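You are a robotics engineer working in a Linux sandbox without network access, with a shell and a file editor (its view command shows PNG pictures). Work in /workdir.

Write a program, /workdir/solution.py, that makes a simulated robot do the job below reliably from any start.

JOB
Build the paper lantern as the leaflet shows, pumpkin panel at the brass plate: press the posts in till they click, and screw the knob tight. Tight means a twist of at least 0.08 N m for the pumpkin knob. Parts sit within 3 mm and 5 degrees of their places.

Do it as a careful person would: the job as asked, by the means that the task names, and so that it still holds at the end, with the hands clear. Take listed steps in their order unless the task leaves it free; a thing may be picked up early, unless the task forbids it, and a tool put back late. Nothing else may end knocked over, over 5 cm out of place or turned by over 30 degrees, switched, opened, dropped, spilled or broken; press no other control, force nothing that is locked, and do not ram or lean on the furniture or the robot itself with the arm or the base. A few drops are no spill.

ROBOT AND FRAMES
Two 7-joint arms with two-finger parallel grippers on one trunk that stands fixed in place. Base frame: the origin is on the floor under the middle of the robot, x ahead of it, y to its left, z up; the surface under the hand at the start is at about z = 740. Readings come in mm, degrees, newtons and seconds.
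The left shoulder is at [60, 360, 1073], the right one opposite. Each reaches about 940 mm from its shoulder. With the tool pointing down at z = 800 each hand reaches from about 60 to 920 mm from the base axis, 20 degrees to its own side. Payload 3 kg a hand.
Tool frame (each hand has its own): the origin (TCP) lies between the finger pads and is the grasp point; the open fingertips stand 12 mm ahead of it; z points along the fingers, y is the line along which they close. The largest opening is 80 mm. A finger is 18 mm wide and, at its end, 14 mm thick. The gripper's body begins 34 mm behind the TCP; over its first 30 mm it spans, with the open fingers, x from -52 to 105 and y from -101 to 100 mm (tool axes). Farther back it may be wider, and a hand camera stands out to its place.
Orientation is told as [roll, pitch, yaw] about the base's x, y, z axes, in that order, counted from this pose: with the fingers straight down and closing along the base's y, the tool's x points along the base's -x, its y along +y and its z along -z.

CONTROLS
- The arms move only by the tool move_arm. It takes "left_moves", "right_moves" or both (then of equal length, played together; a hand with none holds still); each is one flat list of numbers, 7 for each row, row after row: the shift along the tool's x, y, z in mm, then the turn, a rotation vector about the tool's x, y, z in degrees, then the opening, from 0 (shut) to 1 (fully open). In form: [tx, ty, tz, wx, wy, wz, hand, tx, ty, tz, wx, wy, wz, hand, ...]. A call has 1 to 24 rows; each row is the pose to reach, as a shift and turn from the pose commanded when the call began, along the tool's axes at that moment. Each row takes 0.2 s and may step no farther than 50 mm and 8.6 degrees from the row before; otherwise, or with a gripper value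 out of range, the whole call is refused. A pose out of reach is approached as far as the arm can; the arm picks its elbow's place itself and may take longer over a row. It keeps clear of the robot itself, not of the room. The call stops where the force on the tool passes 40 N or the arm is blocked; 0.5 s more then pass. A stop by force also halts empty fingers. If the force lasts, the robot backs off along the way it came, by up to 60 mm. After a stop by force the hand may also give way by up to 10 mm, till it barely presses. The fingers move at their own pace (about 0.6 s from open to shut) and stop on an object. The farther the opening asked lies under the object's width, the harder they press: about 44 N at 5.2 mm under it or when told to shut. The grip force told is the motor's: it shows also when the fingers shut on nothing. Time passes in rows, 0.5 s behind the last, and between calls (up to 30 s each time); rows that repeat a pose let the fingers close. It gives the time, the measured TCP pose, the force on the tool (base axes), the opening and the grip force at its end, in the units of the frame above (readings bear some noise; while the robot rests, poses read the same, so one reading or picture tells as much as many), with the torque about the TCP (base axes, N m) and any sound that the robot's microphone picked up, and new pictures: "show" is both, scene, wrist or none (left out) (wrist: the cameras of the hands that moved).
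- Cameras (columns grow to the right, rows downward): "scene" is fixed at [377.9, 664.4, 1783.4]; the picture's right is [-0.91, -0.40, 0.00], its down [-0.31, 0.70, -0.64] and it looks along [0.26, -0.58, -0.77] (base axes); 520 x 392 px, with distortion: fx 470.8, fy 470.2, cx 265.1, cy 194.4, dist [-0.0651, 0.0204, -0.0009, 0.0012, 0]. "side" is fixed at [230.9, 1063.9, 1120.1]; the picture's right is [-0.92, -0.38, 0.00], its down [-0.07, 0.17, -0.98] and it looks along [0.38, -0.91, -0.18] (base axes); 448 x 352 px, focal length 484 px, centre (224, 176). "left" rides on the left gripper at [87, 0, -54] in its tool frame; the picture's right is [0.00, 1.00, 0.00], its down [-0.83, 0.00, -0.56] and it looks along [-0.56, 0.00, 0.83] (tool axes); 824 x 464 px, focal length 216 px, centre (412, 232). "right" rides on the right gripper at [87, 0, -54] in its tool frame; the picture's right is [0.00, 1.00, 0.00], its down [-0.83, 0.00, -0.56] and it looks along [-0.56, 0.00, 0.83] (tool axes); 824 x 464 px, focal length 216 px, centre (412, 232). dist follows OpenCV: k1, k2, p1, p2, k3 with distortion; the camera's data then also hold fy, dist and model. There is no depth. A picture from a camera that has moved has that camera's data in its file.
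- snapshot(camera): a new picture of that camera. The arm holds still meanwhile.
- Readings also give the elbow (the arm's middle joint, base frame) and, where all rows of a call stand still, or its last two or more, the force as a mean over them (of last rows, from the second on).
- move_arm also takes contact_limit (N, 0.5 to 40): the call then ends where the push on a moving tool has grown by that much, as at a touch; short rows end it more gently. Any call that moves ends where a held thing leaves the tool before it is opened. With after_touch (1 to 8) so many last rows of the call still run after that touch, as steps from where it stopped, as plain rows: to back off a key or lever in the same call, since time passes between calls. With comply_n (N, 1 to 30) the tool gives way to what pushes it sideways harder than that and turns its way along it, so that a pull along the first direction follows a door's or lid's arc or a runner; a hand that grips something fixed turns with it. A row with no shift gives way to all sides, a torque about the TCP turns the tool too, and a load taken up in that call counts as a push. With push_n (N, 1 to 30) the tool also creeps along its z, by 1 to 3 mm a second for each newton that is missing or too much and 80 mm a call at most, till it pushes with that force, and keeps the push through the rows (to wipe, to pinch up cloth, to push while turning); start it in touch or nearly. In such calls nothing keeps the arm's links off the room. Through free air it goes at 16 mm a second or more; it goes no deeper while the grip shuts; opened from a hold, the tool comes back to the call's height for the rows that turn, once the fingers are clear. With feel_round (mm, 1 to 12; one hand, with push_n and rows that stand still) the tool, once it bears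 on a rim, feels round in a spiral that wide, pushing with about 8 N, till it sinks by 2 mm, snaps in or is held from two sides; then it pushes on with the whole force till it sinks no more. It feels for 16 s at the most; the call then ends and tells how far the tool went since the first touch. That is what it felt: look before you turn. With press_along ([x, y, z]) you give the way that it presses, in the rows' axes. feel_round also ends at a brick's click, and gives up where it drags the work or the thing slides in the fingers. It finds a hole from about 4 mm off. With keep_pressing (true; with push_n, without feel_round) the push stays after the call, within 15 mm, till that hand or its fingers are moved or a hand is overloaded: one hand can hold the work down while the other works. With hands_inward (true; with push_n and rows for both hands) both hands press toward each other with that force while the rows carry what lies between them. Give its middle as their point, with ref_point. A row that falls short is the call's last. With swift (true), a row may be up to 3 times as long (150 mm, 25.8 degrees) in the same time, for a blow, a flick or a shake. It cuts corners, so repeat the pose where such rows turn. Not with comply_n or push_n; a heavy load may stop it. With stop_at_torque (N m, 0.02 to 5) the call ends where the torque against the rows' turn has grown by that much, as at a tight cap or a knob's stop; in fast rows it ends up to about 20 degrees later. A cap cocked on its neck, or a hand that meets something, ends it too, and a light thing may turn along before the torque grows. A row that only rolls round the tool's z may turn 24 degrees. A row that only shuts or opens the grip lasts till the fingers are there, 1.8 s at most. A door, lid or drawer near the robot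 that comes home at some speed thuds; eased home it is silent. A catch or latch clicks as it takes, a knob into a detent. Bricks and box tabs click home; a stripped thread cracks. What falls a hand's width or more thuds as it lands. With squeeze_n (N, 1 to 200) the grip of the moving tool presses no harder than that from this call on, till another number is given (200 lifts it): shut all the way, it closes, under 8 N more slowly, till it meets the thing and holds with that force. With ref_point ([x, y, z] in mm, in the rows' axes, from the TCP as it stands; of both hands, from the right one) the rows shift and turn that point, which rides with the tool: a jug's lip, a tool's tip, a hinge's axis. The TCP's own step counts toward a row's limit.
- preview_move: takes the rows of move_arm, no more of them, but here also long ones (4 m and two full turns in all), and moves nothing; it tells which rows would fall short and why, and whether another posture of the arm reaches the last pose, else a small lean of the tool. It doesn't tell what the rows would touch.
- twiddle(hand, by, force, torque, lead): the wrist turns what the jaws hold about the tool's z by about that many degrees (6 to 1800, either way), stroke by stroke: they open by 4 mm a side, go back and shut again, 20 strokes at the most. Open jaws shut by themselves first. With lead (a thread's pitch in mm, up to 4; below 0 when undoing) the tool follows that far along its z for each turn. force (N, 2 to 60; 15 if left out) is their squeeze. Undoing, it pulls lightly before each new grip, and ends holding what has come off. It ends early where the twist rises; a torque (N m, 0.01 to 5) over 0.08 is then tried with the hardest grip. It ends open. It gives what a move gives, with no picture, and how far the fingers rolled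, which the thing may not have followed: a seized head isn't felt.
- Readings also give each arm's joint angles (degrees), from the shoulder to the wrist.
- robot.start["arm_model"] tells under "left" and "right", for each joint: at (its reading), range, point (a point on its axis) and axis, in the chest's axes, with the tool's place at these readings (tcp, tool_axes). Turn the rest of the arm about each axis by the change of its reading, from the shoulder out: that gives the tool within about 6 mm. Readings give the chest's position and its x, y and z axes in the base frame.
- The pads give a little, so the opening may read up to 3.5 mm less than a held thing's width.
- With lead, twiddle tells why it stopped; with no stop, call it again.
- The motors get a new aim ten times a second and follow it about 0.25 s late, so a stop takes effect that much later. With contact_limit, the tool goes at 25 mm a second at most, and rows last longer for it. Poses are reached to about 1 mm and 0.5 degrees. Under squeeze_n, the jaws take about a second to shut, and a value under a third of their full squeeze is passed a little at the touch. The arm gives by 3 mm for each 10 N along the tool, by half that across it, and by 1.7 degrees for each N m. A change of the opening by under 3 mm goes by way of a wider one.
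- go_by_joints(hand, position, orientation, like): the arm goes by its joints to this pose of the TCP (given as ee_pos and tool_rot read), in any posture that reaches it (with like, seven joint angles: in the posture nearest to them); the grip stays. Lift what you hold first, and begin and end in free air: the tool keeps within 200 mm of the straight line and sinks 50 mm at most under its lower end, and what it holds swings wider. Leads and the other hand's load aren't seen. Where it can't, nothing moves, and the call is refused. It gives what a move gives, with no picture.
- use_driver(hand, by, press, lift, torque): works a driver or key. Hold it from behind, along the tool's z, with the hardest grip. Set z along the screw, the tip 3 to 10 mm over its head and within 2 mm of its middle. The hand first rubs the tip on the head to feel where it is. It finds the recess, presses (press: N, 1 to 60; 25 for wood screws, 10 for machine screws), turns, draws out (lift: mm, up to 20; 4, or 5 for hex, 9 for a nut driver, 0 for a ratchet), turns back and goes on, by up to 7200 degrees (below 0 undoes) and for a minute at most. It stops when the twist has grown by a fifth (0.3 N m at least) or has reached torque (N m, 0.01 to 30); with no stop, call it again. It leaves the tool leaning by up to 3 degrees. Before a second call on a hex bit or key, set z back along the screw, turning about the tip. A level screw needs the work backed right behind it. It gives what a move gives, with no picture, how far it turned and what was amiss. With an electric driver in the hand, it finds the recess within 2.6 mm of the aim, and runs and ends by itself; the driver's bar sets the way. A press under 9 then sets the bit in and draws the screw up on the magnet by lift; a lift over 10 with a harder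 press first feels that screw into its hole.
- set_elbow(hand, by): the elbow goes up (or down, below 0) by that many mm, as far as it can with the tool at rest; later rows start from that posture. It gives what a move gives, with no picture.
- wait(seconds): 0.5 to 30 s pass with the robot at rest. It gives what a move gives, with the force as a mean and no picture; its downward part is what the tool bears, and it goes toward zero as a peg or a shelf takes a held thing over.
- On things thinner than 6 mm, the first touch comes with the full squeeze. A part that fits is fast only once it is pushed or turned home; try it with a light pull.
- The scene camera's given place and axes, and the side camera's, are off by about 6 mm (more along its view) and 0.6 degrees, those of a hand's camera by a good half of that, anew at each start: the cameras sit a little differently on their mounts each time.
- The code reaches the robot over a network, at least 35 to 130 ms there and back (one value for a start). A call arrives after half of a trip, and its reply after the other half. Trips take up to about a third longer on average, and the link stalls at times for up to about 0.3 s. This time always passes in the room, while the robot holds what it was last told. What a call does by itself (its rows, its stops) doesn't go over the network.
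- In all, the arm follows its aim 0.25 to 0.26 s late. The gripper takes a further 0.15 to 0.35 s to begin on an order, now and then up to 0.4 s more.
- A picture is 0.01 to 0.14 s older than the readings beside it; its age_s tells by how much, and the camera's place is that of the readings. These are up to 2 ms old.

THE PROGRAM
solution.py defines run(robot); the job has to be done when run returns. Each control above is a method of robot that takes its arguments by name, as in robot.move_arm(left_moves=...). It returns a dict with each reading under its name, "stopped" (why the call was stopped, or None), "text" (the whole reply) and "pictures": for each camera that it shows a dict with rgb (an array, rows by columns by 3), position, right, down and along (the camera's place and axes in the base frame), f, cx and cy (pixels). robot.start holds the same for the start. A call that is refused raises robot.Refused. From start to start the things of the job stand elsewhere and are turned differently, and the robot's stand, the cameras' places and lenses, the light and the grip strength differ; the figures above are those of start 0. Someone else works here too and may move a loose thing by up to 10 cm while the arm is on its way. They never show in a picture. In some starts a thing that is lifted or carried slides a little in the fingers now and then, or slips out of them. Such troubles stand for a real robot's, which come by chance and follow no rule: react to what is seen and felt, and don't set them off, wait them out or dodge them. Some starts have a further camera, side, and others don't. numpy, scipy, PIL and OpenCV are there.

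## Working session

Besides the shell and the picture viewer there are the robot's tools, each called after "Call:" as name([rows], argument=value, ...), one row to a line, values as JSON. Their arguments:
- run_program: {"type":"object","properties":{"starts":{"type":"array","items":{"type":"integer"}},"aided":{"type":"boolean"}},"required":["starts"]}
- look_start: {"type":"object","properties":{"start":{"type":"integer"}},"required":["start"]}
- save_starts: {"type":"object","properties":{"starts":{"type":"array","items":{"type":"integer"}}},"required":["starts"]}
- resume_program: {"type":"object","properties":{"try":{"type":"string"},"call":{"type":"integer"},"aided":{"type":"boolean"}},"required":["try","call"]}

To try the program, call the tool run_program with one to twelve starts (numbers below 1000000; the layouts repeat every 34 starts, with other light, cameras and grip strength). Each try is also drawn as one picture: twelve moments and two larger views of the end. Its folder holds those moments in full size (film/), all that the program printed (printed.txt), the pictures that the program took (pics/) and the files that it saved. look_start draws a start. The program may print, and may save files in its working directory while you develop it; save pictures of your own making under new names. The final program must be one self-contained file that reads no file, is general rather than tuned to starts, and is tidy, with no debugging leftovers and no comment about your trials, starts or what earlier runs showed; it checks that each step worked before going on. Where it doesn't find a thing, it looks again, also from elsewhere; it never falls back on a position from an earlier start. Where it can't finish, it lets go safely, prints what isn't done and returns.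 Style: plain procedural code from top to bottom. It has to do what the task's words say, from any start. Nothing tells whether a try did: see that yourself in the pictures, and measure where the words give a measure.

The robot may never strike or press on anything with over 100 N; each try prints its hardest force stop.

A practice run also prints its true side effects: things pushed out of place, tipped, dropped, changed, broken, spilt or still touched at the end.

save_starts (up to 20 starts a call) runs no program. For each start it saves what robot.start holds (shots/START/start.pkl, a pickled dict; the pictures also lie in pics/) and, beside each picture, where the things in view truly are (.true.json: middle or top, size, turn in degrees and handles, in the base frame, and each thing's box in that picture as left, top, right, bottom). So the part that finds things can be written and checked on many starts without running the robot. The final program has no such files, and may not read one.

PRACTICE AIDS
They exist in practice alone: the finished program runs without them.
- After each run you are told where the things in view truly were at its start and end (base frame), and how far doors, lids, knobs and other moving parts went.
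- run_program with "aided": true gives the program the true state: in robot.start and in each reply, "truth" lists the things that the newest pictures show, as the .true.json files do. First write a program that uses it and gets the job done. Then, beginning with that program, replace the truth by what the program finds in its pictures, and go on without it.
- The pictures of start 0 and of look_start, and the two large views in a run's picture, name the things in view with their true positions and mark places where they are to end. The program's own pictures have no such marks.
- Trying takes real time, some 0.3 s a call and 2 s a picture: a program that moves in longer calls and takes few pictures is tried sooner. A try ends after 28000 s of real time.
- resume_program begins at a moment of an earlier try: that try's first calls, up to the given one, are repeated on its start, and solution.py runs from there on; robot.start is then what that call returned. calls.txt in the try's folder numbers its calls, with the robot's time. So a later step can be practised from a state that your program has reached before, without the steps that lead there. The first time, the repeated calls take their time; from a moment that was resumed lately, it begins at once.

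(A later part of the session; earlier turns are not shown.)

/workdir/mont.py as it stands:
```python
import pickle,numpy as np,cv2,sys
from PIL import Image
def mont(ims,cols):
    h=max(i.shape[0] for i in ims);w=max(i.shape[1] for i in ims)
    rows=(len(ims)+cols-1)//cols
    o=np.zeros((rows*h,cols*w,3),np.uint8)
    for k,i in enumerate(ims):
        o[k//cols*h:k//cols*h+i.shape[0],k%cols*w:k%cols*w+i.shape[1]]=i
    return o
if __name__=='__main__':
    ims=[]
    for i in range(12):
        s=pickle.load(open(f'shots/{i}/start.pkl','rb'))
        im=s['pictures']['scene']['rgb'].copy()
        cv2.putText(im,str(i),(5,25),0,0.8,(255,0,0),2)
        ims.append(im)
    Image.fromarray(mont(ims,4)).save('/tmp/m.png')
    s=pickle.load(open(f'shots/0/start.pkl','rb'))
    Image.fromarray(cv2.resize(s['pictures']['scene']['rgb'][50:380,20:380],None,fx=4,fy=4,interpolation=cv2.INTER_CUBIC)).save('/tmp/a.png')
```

View /tmp/m.png

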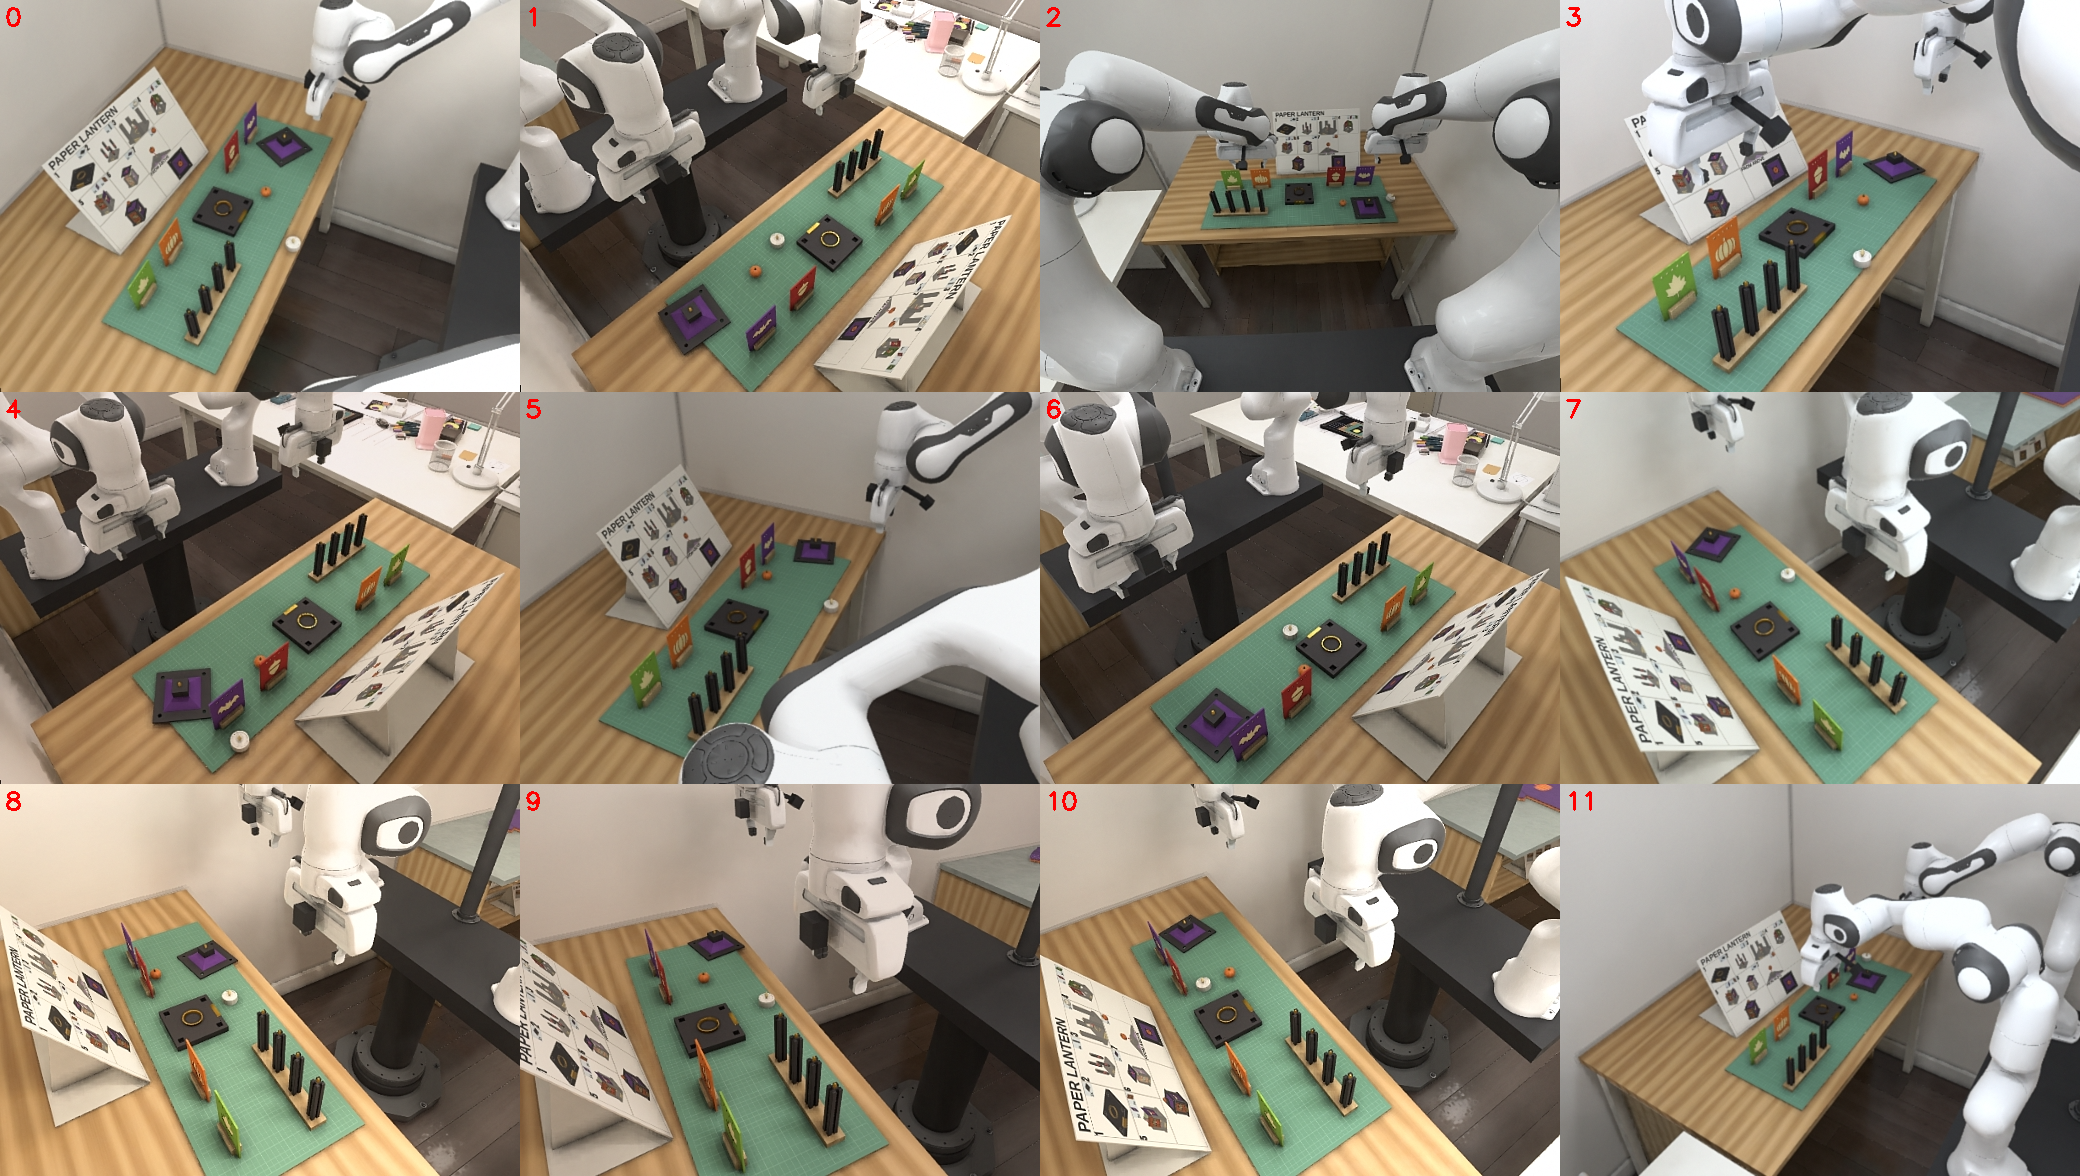

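View /tmp/a.png

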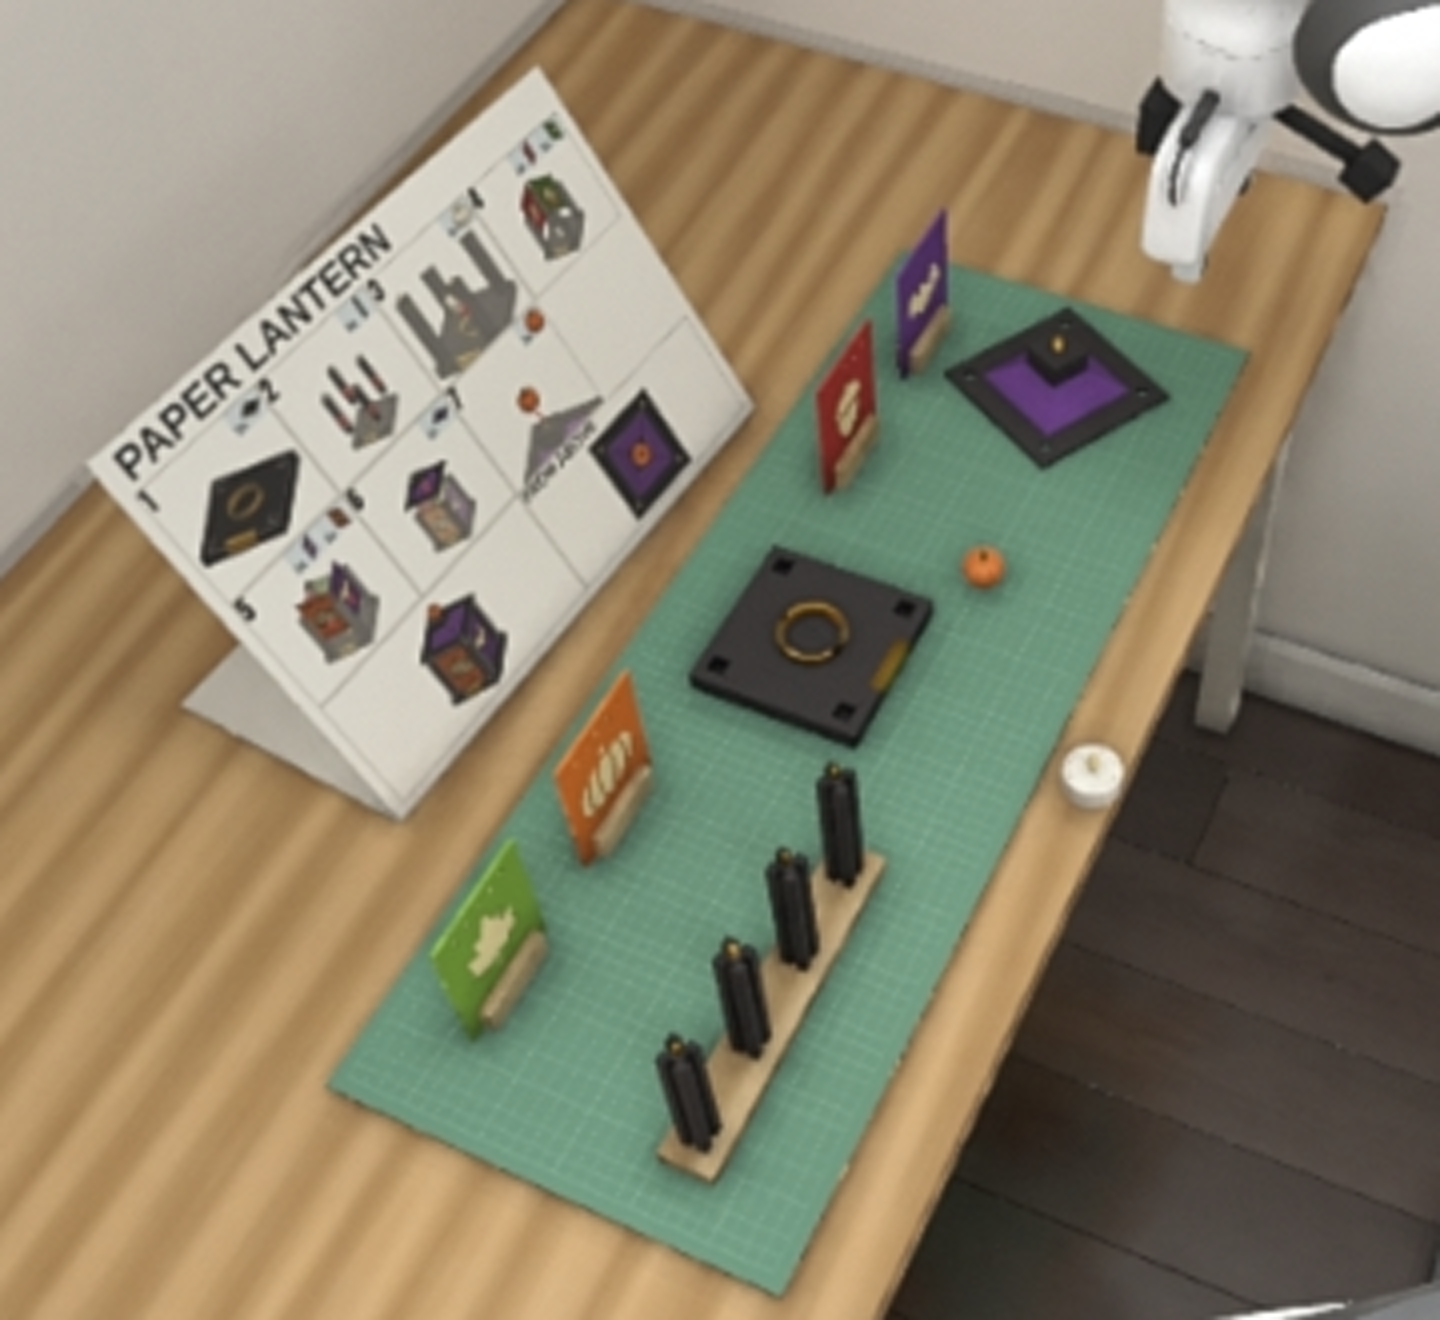

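```bash
cd /workdir; mkdir -p dev; cat > dev/lib0.py <<'E'
import numpy as np, pickle, time
from scipy.spatial.transform import Rotation as Rot
R0 = np.diag([-1.0, 1.0, -1.0])
S = {}
LOG = []
def rot_of(rpy): return Rot.from_euler('xyz', rpy, degrees=True).as_matrix() @ R0
def note(r):
    S['last'] = r
    return r
def pose(h):
    r = S['last']
    return np.array(r[h+'_ee_pos'], float), rot_of(r[h+'_tool_rot'])
def begin(robot):
    S['robot'] = robot; note(robot.start)
    S['grip'] = {h: min(1.0, robot.start[h+'_width']/80) for h in ('left','right')}
def move(h, p=None, R=None, grip=None, step=45.0, turn=8.0, hold=0, **kw):
    if grip is not None: S['grip'][h] = grip
    while True:
        p0, Ra = pose(h)
        pt = p0 if p is None else np.array(p, float)
        Rt = Ra if R is None else R
        d = Ra.T @ (pt - p0); w = Rot.from_matrix(Ra.T @ Rt).as_rotvec(degrees=True)
        n = max(1, int(np.ceil(max(np.linalg.norm(d)/step, np.linalg.norm(w)/turn))))
        m = min(n, 24 - hold)
        rows = []
        for k in list(range(1, m+1)) + [m]*hold:
            rows += list(d*k/n) + list(w*k/n) + [S['grip'][h]]
        r = note(S['robot'].move_arm(**{h+'_moves': [float(v) for v in rows]}, **kw))
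        if m == n or r['stopped']: return r
def brief(tag, r, h):
    print(tag, 't', r['time_s'], r[h+'_ee_pos'], r[h+'_tool_rot'], 'F', r[h+'_ft_force'], 'T', r[h+'_ft_torque'], 'w', r[h+'_width'], r[h+'_finger_force'], 'stop', r['stopped'])
def snap(h, name):
    r = S['robot'].snapshot(camera=h)
    d = dict(r['pictures'][h]); d['truth'] = r.get('truth'); d['reading'] = {k: v for k, v in S['last'].items() if k not in ('pictures',)}
    pickle.dump(d, open(name+'.pkl', 'wb'))
    return d
def truth(r, name):
    return [t for t in r['truth'] if t['name'] == name]
E
cat > dev/e1.py <<'E'
def run(robot):
    begin(robot)
    print(robot.start['truth'])
    h='right'
    r=move(h,[640,-100,1050],rot_of([0,0,0]))
    print(r['text']); print({k:v for k,v in r.items() if k not in('text','pictures')})
    r=robot.snapshot(camera='right'); print(r['text']); print(r.keys())
    r=move(h,[760,-50,1000],rot_of([0,-35,0])); brief('a',r,h); snap(h,'leaf0')
    r=move(h,[880,0,1000],rot_of([0,-35,0])); brief('a',r,h); snap(h,'leaf1')
    r=move(h,[880,90,1000],rot_of([0,-35,0])); brief('a',r,h); snap(h,'leaf2')
    r=move(h,[790,-5,960],rot_of([0,0,0])); brief('a',r,h); snap(h,'foot0')
    r=move(h,[790,-5,860],rot_of([0,0,0])); brief('a',r,h); snap(h,'foot1')
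    r=move(h,[790,-5,800],rot_of([0,0,0])); brief('a',r,h); snap(h,'foot2')
    r=move(h,[790,-5,940],rot_of([0,0,0])); brief('a',r,h)
    r=move(h,[734,-306,940],rot_of([0,0,0])); brief('a',r,h); snap(h,'roof0')
    r=move(h,[734,-306,840],rot_of([0,0,0])); brief('a',r,h); snap(h,'roof1')
    r=move(h,[710,-111,840],rot_of([0,0,0])); brief('a',r,h); snap(h,'knob0')
    r=move(h,[710,-111,790],rot_of([0,0,0])); brief('a',r,h); snap(h,'knob1')
    r=move(h,[710,-111,900],rot_of([0,0,0])); brief('a',r,h)
    r=move(h,[578,15,900],rot_of([0,0,0])); brief('a',r,h); snap(h,'tea0')
    r=move(h,[578,15,795],rot_of([0,0,0])); brief('a',r,h); snap(h,'tea1')
    r=move(h,[578,15,950],rot_of([0,0,0])); brief('a',r,h)
    r=move(h,[600,-300,1000],rot_of([0,0,0])); brief('a',r,h)
    h='left'
    r=move(h,[600,240,1000],rot_of([0,0,0])); brief('a',r,h); snap(h,'post0')
    r=move(h,[690,211,920],rot_of([0,0,0])); brief('a',r,h); snap(h,'post1')
    r=move(h,[690,211,895],rot_of([0,0,0])); brief('a',r,h); snap(h,'post2')
    r=move(h,[640,211,895],rot_of([0,0,0])); brief('a',r,h); snap(h,'post3')
    r=move(h,[640,211,930],rot_of([0,0,0])); brief('a',r,h)
    r=move(h,[845,165,930],rot_of([0,0,0])); brief('a',r,h); snap(h,'panel0')
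    r=move(h,[800,165,900],rot_of([0,0,0])); brief('a',r,h); snap(h,'panel1')
    r=move(h,[800,165,1000],rot_of([0,0,0])); brief('a',r,h)
    r=move(h,[880,150,1000],rot_of([0,-35,0])); brief('a',r,h); snap(h,'leaf3')
E
cat dev/lib0.py dev/e1.py > solution.py
```

```text
(no output)
```

Call:
run_program(starts=[0], aided=true)

```text
start 0: the program ran to its end; ended at 40 s after 46 calls; force stops 0; side effects: none; picture: runs/003_start0/film.png
truly, at the start (base frame, mm): battery tea light middle [578.0, 15.0, 759.0], turned 50.0 degrees; pumpkin lantern panel middle [845.0, 165.0, 800.0], turned -90.0 degrees; bat lantern panel middle [845.0, -305.0, 800.0], turned -90.0 degrees; leaf lantern panel middle [845.0, 295.0, 800.0], turned -90.0 degrees; acorn lantern panel middle [845.0, -175.0, 800.0], turned -90.0 degrees; lantern roof middle [734.0, -306.0, 771.0], turned 150.0 degrees; corner post middle [690.0, 335.0, 812.0], turned -90.0 degrees; corner post middle [690.0, 273.0, 812.0], turned -90.0 degrees; corner post middle [690.0, 211.0, 812.0], turned -90.0 degrees; corner post middle [690.0, 149.0, 812.0], turned -90.0 degrees; pumpkin knob middle [710.0, -111.0, 760.0], turned -132.0 degrees; lantern foot middle [790.0, -5.0, 757.0], turned -90.0 degrees; lantern project board middle [760.0, -5.0, 754.0], turned -90.0 degrees
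truly, at the end (base frame, mm): battery tea light middle [578.0, 15.0, 759.0], turned 50.0 degrees; pumpkin lantern panel middle [845.0, 165.0, 800.0], turned -90.0 degrees; bat lantern panel middle [845.0, -305.0, 800.0], turned -90.0 degrees; leaf lantern panel middle [845.0, 295.0, 800.0], turned -90.0 degrees; acorn lantern panel middle [845.0, -175.0, 800.0], turned -90.0 degrees; lantern roof middle [734.0, -306.0, 771.0], turned 150.0 degrees; corner post middle [690.0, 335.0, 812.0], turned -90.0 degrees; corner post middle [690.0, 273.0, 812.0], turned -90.0 degrees; corner post middle [690.0, 211.0, 812.0], turned -90.0 degrees; corner post middle [690.0, 149.0, 812.0], turned -90.0 degrees; pumpkin knob middle [710.0, -111.0, 760.0], turned -132.0 degrees; lantern leaflet middle [1050.0, 6.0, 873.0], turned -95.0 degrees; lantern foot middle [790.0, -5.0, 757.0], turned -90.0 degrees; lantern project board middle [760.0, -5.0, 754.0], turned -90.0 degrees
.4] F [-0.1, -0.1, -0.2] T [-0.01, 0.0, -0.02] w 80.2 0.0 stop None
a t 8.5 [825.8, -0.4, 975.8] [0.1, -14.2, 0.0] F [-0.9, -0.4, -0.4] T [0.02, -0.01, 0.01] w 80.2 0.2 stop None
a t 9.8 [799.9, -2.2, 896.3] [0.2, -4.6, 0.0] F [-0.8, 0.4, 0.5] T [0.01, 0.0, -0.01] w 80.2 0.0 stop None
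a t 11.0 [789.3, -7.4, 823.8] [-0.2, -1.4, 0.0] F [1.1, -0.5, -0.7] T [-0.04, 0.04, -0.01] w 80.2 0.0 stop None
a t 12.2 [786.8, -5.5, 902.2] [0.0, -0.7, 0.0] F [-0.8, -0.4, -0.9] T [0.02, 0.0, -0.01] w 80.2 0.1 stop None
a t 14.6 [733.4, -305.4, 936.1] [0.3, 0.0, 0.3] F [-0.3, 0.4, 0.0] T [-0.06, -0.02, -0.03] w 80.2 0.0 stop None
a t 15.9 [734.5, -307.1, 840.9] [0.1, 0.2, -0.3] F [0.7, 0.4, 0.2] T [-0.03, -0.01, -0.01] w 80.2 0.0 stop None
a t 17.5 [710.4, -111.2, 840.8] [-0.5, 0.0, -0.1] F [0.5, -0.6, -0.6] T [0.02, -0.01, 0.03] w 80.2 0.0 stop None
a t 18.5 [708.2, -111.3, 789.8] [0.2, -0.1, 0.1] F [-0.1, 0.2, -0.2] T [-0.02, -0.03, 0.0] w 80.2 0.1 stop None
a t 19.8 [710.9, -111.4, 899.4] [0.3, -0.1, 0.1] F [-0.3, -0.2, -0.4] T [0.0, 0.04, 0.0] w 80.2 0.0 stop None
a t 21.3 [579.2, 16.7, 899.9] [0.0, 0.1, -0.2] F [-0.1, 0.3, 0.4] T [0.05, -0.01, 0.01] w 80.2 0.2 stop None
a t 22.5 [576.8, 15.8, 795.2] [-0.2, 0.0, 0.3] F [0.3, 0.3, -0.3] T [0.01, 0.03, 0.02] w 80.2 0.1 stop None
a t 23.9 [577.2, 14.9, 950.8] [-0.1, -0.2, -0.3] F [-0.1, 1.1, 0.0] T [0.0, 0.0, 0.01] w 80.2 0.0 stop None
a t 26.1 [602.3, -301.7, 999.7] [0.3, 0.0, 0.1] F [0.6, 0.3, -0.5] T [-0.02, 0.01, -0.03] w 80.2 0.0 stop None
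a t 29.6 [598.5, 238.2, 1000.1] [0.0, 0.0, 0.0] F [0.4, -0.6, 0.3] T [-0.01, -0.02, 0.0] w 80.2 0.1 stop None
a t 30.9 [689.6, 211.0, 920.9] [0.0, 0.1, -0.1] F [-0.1, 0.2, -0.3] T [0.0, 0.01, 0.0] w 80.2 0.0 stop None
a t 32.5 [689.8, 212.4, 895.4] [0.0, 0.0, 0.0] F [-0.2, 0.3, -0.1] T [0.03, -0.01, -0.01] w 80.2 0.1 stop None
a t 33.6 [641.3, 211.5, 895.3] [0.0, -0.2, 0.0] F [-0.1, -0.3, 0.3] T [0.02, 0.02, 0.01] w 80.2 0.0 stop None
a t 34.4 [639.9, 211.5, 929.9] [0.0, 0.0, 0.0] F [-0.4, 0.1, -0.6] T [0.0, -0.01, 0.01] w 80.2 0.0 stop None
a t 36.4 [840.5, 166.4, 927.6] [-0.1, 0.1, 0.3] F [-0.1, 0.8, 0.4] T [0.01, 0.0, -0.01] w 80.2 0.0 stop None
a t 37.5 [800.1, 164.3, 900.9] [0.2, -0.1, -0.1] F [-0.9, 0.8, 0.2] T [0.03, -0.03, -0.01] w 80.2 0.1 stop None
a t 38.7 [799.7, 165.0, 1000.1] [-0.1, 0.2, -0.1] F [-1.0, -0.4, -0.5] T [-0.02, -0.03, 0.0] w 80.2 0.2 stop None
a t 40.3 [880.8, 149.8, 1001.0] [-0.1, -35.0, 0.2] F [-0.6, -0.4, 0.4] T [0.06, 0.04, -0.01] w 80.2 0.1 stop None
```

```bash
cd /workdir; ls -R runs/003_start0 | head -80; cat runs/003_start0/printed.txt | cut -c1-1500 | head -70; cat runs/003_start0/calls.txt | cut -c1-200 | head -20
```

```text
runs/003_start0:
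calls.txt
film
film.png
foot0.pkl
foot1.pkl
foot2.pkl
knob0.pkl
knob1.pkl
leaf0.pkl
leaf1.pkl
leaf2.pkl
leaf3.pkl
panel0.pkl
panel1.pkl
pics
post0.pkl
post1.pkl
post2.pkl
post3.pkl
printed.txt
roof0.pkl
roof1.pkl
solution.py
tea0.pkl
tea1.pkl

runs/003_start0/film:
00_0s.png
01_5s.png
02_5s.png
03_11s.png
04_18s.png
05_18s.png
06_23s.png
07_23s.png
08_30s.png
09_36s.png
10_36s.png
11_40s.png

runs/003_start0/pics:
000_left.json
000_left.png
000_right.json
000_right.png
000_scene.json
000_scene.png
000_side.json
000_side.png
002_right.json
002_right.png
004_right.json
004_right.png
007_right.json
007_right.png
009_right.json
009_right.png
011_right.json
011_right.png
013_right.json
013_right.png
016_right.json
016_right.png
019_right.json
019_right.png
021_right.json
021_right.png
024_right.json
024_right.png
026_right.json
026_right.png
029_right.json
029_right.png
032_right.json
032_right.png
037_left.json
037_left.png
039_left.json
039_left.png
[{'name': 'battery tea light', 'centre': [578.0, 15.0, 759.0], 'size': [38.0, 38.0, 37.0], 'yaw': 50.0, 'tilt': 0, 'foot_top_z': [740.0, 777.0]}, {'name': 'pumpkin lantern panel', 'centre': [845.0, 165.0, 800.0], 'size': [83.0, 3.0, 108.0], 'yaw': -90.0, 'tilt': 0, 'foot_top_z': [746.0, 854.0]}, {'name': 'bat lantern panel', 'centre': [845.0, -305.0, 800.0], 'size': [83.0, 3.0, 108.0], 'yaw': -90.0, 'tilt': 0, 'foot_top_z': [746.0, 854.0]}, {'name': 'leaf lantern panel', 'centre': [845.0, 295.0, 800.0], 'size': [83.0, 3.0, 108.0], 'yaw': -90.0, 'tilt': 0, 'foot_top_z': [746.0, 854.0]}, {'name': 'acorn lantern panel', 'centre': [845.0, -175.0, 800.0], 'size': [83.0, 3.0, 108.0], 'yaw': -90.0, 'tilt': 0, 'foot_top_z': [746.0, 854.0]}, {'name': 'lantern roof', 'centre': [734.0, -306.0, 771.0], 'size': [124.0, 124.0, 51.0], 'yaw': 150.0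, 'tilt': 0, 'foot_top_z': [746.0, 797.0]}, {'name': 'corner post', 'centre': [690.0, 335.0, 812.0], 'size': [18.0, 18.0, 128.0], 'yaw': -90.0, 'tilt': 0, 'foot_top_z': [748.0, 876.0]}, {'name': 'corner post', 'centre': [690.0, 273.0, 812.0], 'size': [18.0, 18.0, 128.0], 'yaw': -90.0, 'tilt': 0, 'foot_top_z': [748.0, 876.0]}, {'name': 'corner post', 'centre': [690.0, 211.0, 812.0], 'size': [18.0, 18.0, 128.0], 'yaw': -90.0, 'tilt': 0, 'foot_top_z': [748.0, 876.0]}, {'name': 'corner post', 'centre': [690.0, 149.0, 812.0], 'size': [18.0, 18.0, 128.0], 'yaw': -90.0, 'tilt': 0, 'foot_top_z': [748.0, 876.0]}, {'name': 'pumpkin knob', 'centre': [710.0, -
time_s: 1.4
left_ee_pos: [369.1, 644.1, 1048.2]
left_tool_rot: [0.0, 0.0, 0.0]
left_ft_force: [0.6, 0.1, 0.1]
left_ft_torque: [0.04, -0.04, -0.05]
left_width: 80.2
left_finger_force: 0.1
left_joint angles: [-38.9, -20.7, -3.5, 144.0, -1.5, 56.6, -41.4]
left_elbow: [29.7, 342.1, 1398.2]
right_ee_pos: [640.1, -99.6, 1049.0]
right_tool_rot: [-0.2, 0.1, -0.1]
right_ft_force: [0.2, -0.1, 0.3]
right_ft_torque: [0.05, 0.04, 0.01]
right_width: 80.2
right_finger_force: 0.0
right_joint angles: [14.7, 16.6, 10.7, 100.1, -3.6, 63.8, 26.6]
right_elbow: [217.2, -302.8, 1354.0]
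right joints allow a turn about the tool's z of: [90.0, -240.0]
chest position: [0.1, -0.3, 1073.0]
chest axes: [[1.0, 0.0, 0.0], [0.0, 1.0, 0.0002], [0.0, -0.0002, 1.0]]
{'stopped': None, 'time_s': 1.4, 'left_ee_pos': [369.1, 644.1, 1048.2], 'left_tool_rot': [0.0, 0.0, 0.0], 'left_ft_force': [0.6, 0.1, 0.1], 'left_ft_torque': [0.04, -0.04, -0.05], 'left_width': 80.2, 'left_finger_force': 0.1, 'left_joint angles': [-38.9, -20.7, -3.5, 144.0, -1.5, 56.6, -41.4], 'left_elbow': [29.7, 342.1, 1398.2], 'right_ee_pos': [640.1, -99.6, 1049.0], 'right_tool_rot': [-0.2, 0.1, -0.1], 'right_ft_force': [0.2, -0.1, 0.3], 'right_ft_torque': [0.05, 0.04, 0.01], 'right_width': 80.2, 'right_finger_force': 0.0, 'right_joint angles': [14.7, 16.6, 10.7, 100.1, -3.6, 63.8, 26.6], 'right_elbow': [217.2, -302.8, 1354.0], "right joints allow a turn about the tool's z of": [90.0, -240.0], 'chest position': [0.1, -0.3, 1073.0], 'chest axes': [[1.0, 0.0, 0.0], [0.0, 1.0, 0.0002], [0.0, -0.0002, 1.0]], 'truth': [{'name': 'battery tea light', 'centre': [578.0, 15.0, 759.0], 'size': [38.0, 38.0, 37.0], 'yaw': 50.0, 'tilt': 0, 'foot_top_z': [740.0, 777.0]}, {'name': 'pumpkin lantern panel', 'centre': [845.0, 165.0, 800.0], 'size': [83.0, 3.0, 108.0], 'yaw': -90.0, 'tilt': 0, 'foot_top_z': [746.0, 854.0]}, {'name': 'bat lantern panel', 'centre': [845.0, -305.0, 800.0], 'size': [83.0, 3.0, 108.0], 'yaw': -90.0, 'tilt': 0, 'foot_top_z': [746.0, 854.0]}, {'name': 'leaf lantern panel', 'centre': [845.0, 295.0, 800.0], 'size': [83.0, 3.0, 108.0], 'yaw': -90.0, 'tilt': 0, 'foot_top_z': [746.0, 854.0]}, {'name': 'acorn lantern panel', 'centre': [845.0, -175.0, 800.0], 'size': [83.0
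taken
dict_keys(['stopped', 'text', 'taken', 'truth', 'pictures'])
a t 3.8 [761.2, -50.7, 1000.3] [0.0, -35.1, 0.2] F [0.2, -0.2, -0.5] T [-0.03, -0.04, 0.02] w 80.2 0.0 stop None
a t 5.3 [878.4, 3.3, 1001.7] [0.4, -35.1, -0.5] F [-0.1, 0.9, 0.9] T [-0.02, -0.02, -0.03] w 80.2 0.1 stop None
a t 6.3 [878.0, 14.9, 1000.6] [0.3, -35.2, -0.4] F [-0.1, -0.1, -0.2] T [-0.01, 0.0, -0.02] w 80.2 0.0 stop None
a t 8.5 [825.8, -0.4, 975.8] [0.1, -14.2, 0.0] F [-0.9, -0.4, -0.4] T [0.02, -0.01, 0.01] w 80.2 0.2 stop None
a t 9.8 [799.9, -2.2, 896.3] [0.2, -4.6, 0.0] F [-0.8, 0.4, 0.5] T [0.01, 0.0, -0.01] w 80.2 0.0 stop None
a t 11.0 [789.3, -7.4, 823.8] [-0.2, -1.4, 0.0] F [1.1, -0.5, -0.7] T [-0.04, 0.04, -0.01] w 80.2 0.0 stop None
a t 12.2 [786.8, -5.5, 902.2] [0.0, -0.7, 0.0] F [-0.8, -0.4, -0.9] T [0.02, 0.0, -0.01] w 80.2 0.1 stop None
a t 14.6 [733.4, -305.4, 936.1] [0.3, 0.0, 0.3] F [-0.3, 0.4, 0.0] T [-0.06, -0.02, -0.03] w 80.2 0.0 stop None
a t 15.9 [734.5, -307.1, 840.9] [0.1, 0.2, -0.3] F [0.7, 0.4, 0.2] T [-0.03, -0.01, -0.01] w 80.2 0.0 stop None
a t 17.5 [710.4, -111.2, 840.8] [-0.5, 0.0, -0.1] F [0.5, -0.6, -0.6] T [0.02, -0.01, 0.03] w 80.2 0.0 stop None
a t 18.5 [708.2, -111.3, 789.8] [0.2, -0.1, 0.1] F [-0.1, 0.2, -0.2] T [-0.02, -0.03, 0.0] w 80.2 0.1 stop None
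a t 19.8 [710.9, -111.4, 899.4] [0.3, -0.1, 0.1] F [-0.3, -0.2, -0.4] T [0.0, 0.04, 0.0] w 80.2 0.0 stop None
a t 21.3 [579.2, 16.7, 899.9] [0.0, 0.1, -0.2] F [-0.1, 0.3, 0.4] T [0.05, -0.01, 0.01] w 80.2 0.2 stop None
a t 22.5 [576.8, 15.8, 795.2] [-0.2, 0.0, 0.3] F [0.3, 0.3, -0.3] T [0.01, 0.03, 0.02] w 80.2 0.1 stop None
a t 23.9 [577.2, 14.9, 950.8] [-0.1, -0.2, -0.3] F [-0.1, 1.1, 0.0] T [0.0, 0.0, 0.01] w 80.2 0.0 stop None
a t 26.1 [602.3, -301.7, 999.7] [0.3, 0.0, 0.1] F [0.6, 0.3, -0.5] T [-0.02, 0.01, -0.03] w 80.2 0.0 stop None
a t 29.6 [598.5, 238.2, 1000.1] [0.0, 0.0, 0.0] F [0.4, -0.6, 0.3] T [-0.01, -0.02, 0.0] w 80.2 0.1 stop None
a t 30.9 [689.6, 211.0, 920.9] [0.0, 0.1, -0.1] F [-0.1, 0.2, -0.3] T [0.0, 0.01, 0.0] w 80.2 0.0 stop None
a t 32.5 [689.8, 212.4, 895.4] [0.0, 0.0, 0.0] F [-0.2, 0.3, -0.1] T [0.03, -0.01, -0.01] w 80.2 0.1 stop None
a t 33.6 [641.3, 211.5, 895.3] [0.0, -0.2, 0.0] F [-0.1, -0.3, 0.3] T [0.02, 0.02, 0.01] w 80.2 0.0 stop None
a t 34.4 [639.9, 211.5, 929.9] [0.0, 0.0, 0.0] F [-0.4, 0.1, -0.6] T [0.0, -0.01, 0.01] w 80.2 0.0 stop None
a t 36.4 [840.5, 166.4, 927.6] [-0.1, 0.1, 0.3] F [-0.1, 0.8, 0.4] T [0.01, 0.0, -0.01] w 80.2 0.0 stop None
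a t 37.5 [800.1, 164.3, 900.9] [0.2, -0.1, -0.1] F [-0.9, 0.8, 0.2] T [0.03, -0.03, -0.01] w 80.2 0.1 stop None
a t 38.7 [799.7, 165.0, 1000.1] [-0.1, 0.2, -0.1] F [-1.0, -0.4, -0.5] T [-0.02, -0.03, 0.0] w 80.2 0.2 stop None
a t 40.3 [880.8, 149.8, 1001.0] [-0.1, -35.0, 0.2] F [-0.6, -0.4, 0.4] T [0.06, 0.04, -0.01] w 80.2 0.1 stop None
1 1.4 s move_arm
2 1.5 s snapshot
3 3.8 s move_arm
4 3.9 s snapshot
5 5.3 s move_arm
6 5.3 s snapshot
7 6.3 s move_arm
8 6.3 s snapshot
9 8.5 s move_arm
10 8.5 s snapshot
11 9.8 s move_arm
12 9.8 s snapshot
13 11.0 s move_arm
14 11.1 s snapshot
15 12.2 s move_arm
16 14.6 s move_arm
17 14.7 s snapshot
18 15.9 s move_arm
19 15.9 s snapshot
20 17.5 s move_arm
```

```bash
cd /workdir; cat > dev/v.py <<'E'
import pickle,sys,numpy as np,cv2
sys.path.insert(0,'/workdir')
from mont import mont
from PIL import Image
# usage: v.py dir out cols scale [crop x0,y0,x1,y1] names...
d,out,cols,sc=sys.argv[1:5]; names=sys.argv[5:]
crop=None
if ',' in names[0]: crop=list(map(int,names.pop(0).split(',')))
ims=[]
for n in names:
    im=pickle.load(open(f'{d}/{n}.pkl','rb'))['rgb']
    if crop: im=im[crop[1]:crop[3],crop[0]:crop[2]]
    im=cv2.resize(im,None,fx=float(sc),fy=float(sc),interpolation=cv2.INTER_CUBIC)
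    cv2.putText(im,n,(5,20),0,0.7,(255,0,0),2)
    ims.append(im)
Image.fromarray(mont(ims,int(cols))).save(out)
E
python3 dev/v.py runs/003_start0 /tmp/a.png 2 1.2 leaf0 leaf1 leaf2 leaf3
```

```text
(no output)
```

View /tmp/a.png

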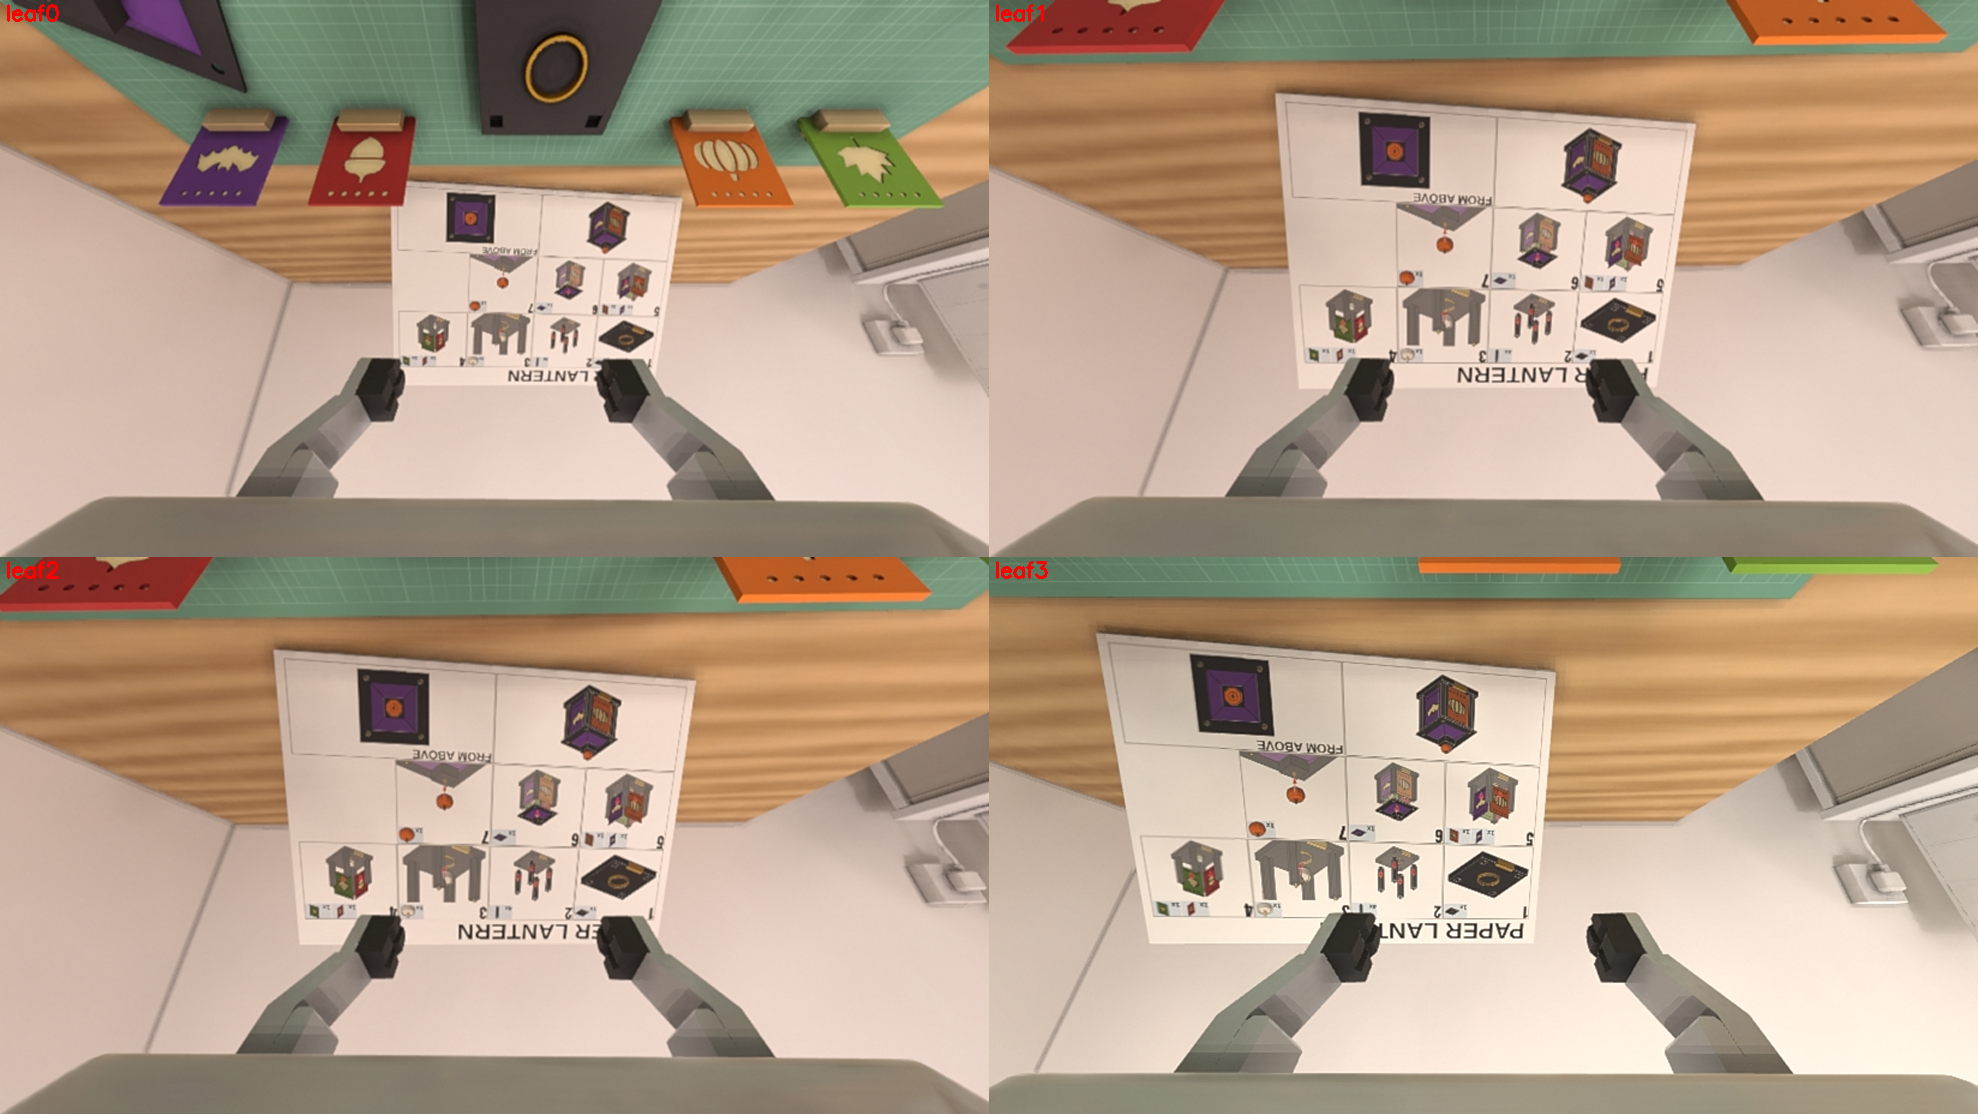

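```bash
cd /workdir; python3 -c "
import pickle,cv2,numpy as np
from PIL import Image
im=pickle.load(open('runs/003_start0/leaf3.pkl','rb'))['rgb'][55:330,80:480][::-1,::-1]
Image.fromarray(cv2.resize(im,None,fx=4.5,fy=4.5,interpolation=cv2.INTER_LANCZOS4)).save('/tmp/a.png')"
python3 dev/v.py runs/003_start0 /tmp/b.png 2 1.2 foot1 foot2 roof0 roof1 knob0 knob1
python3 dev/v.py runs/003_start0 /tmp/c.png 2 1.2 post0 post1 post2 post3 panel1 tea1
```

```text
(no output)
```

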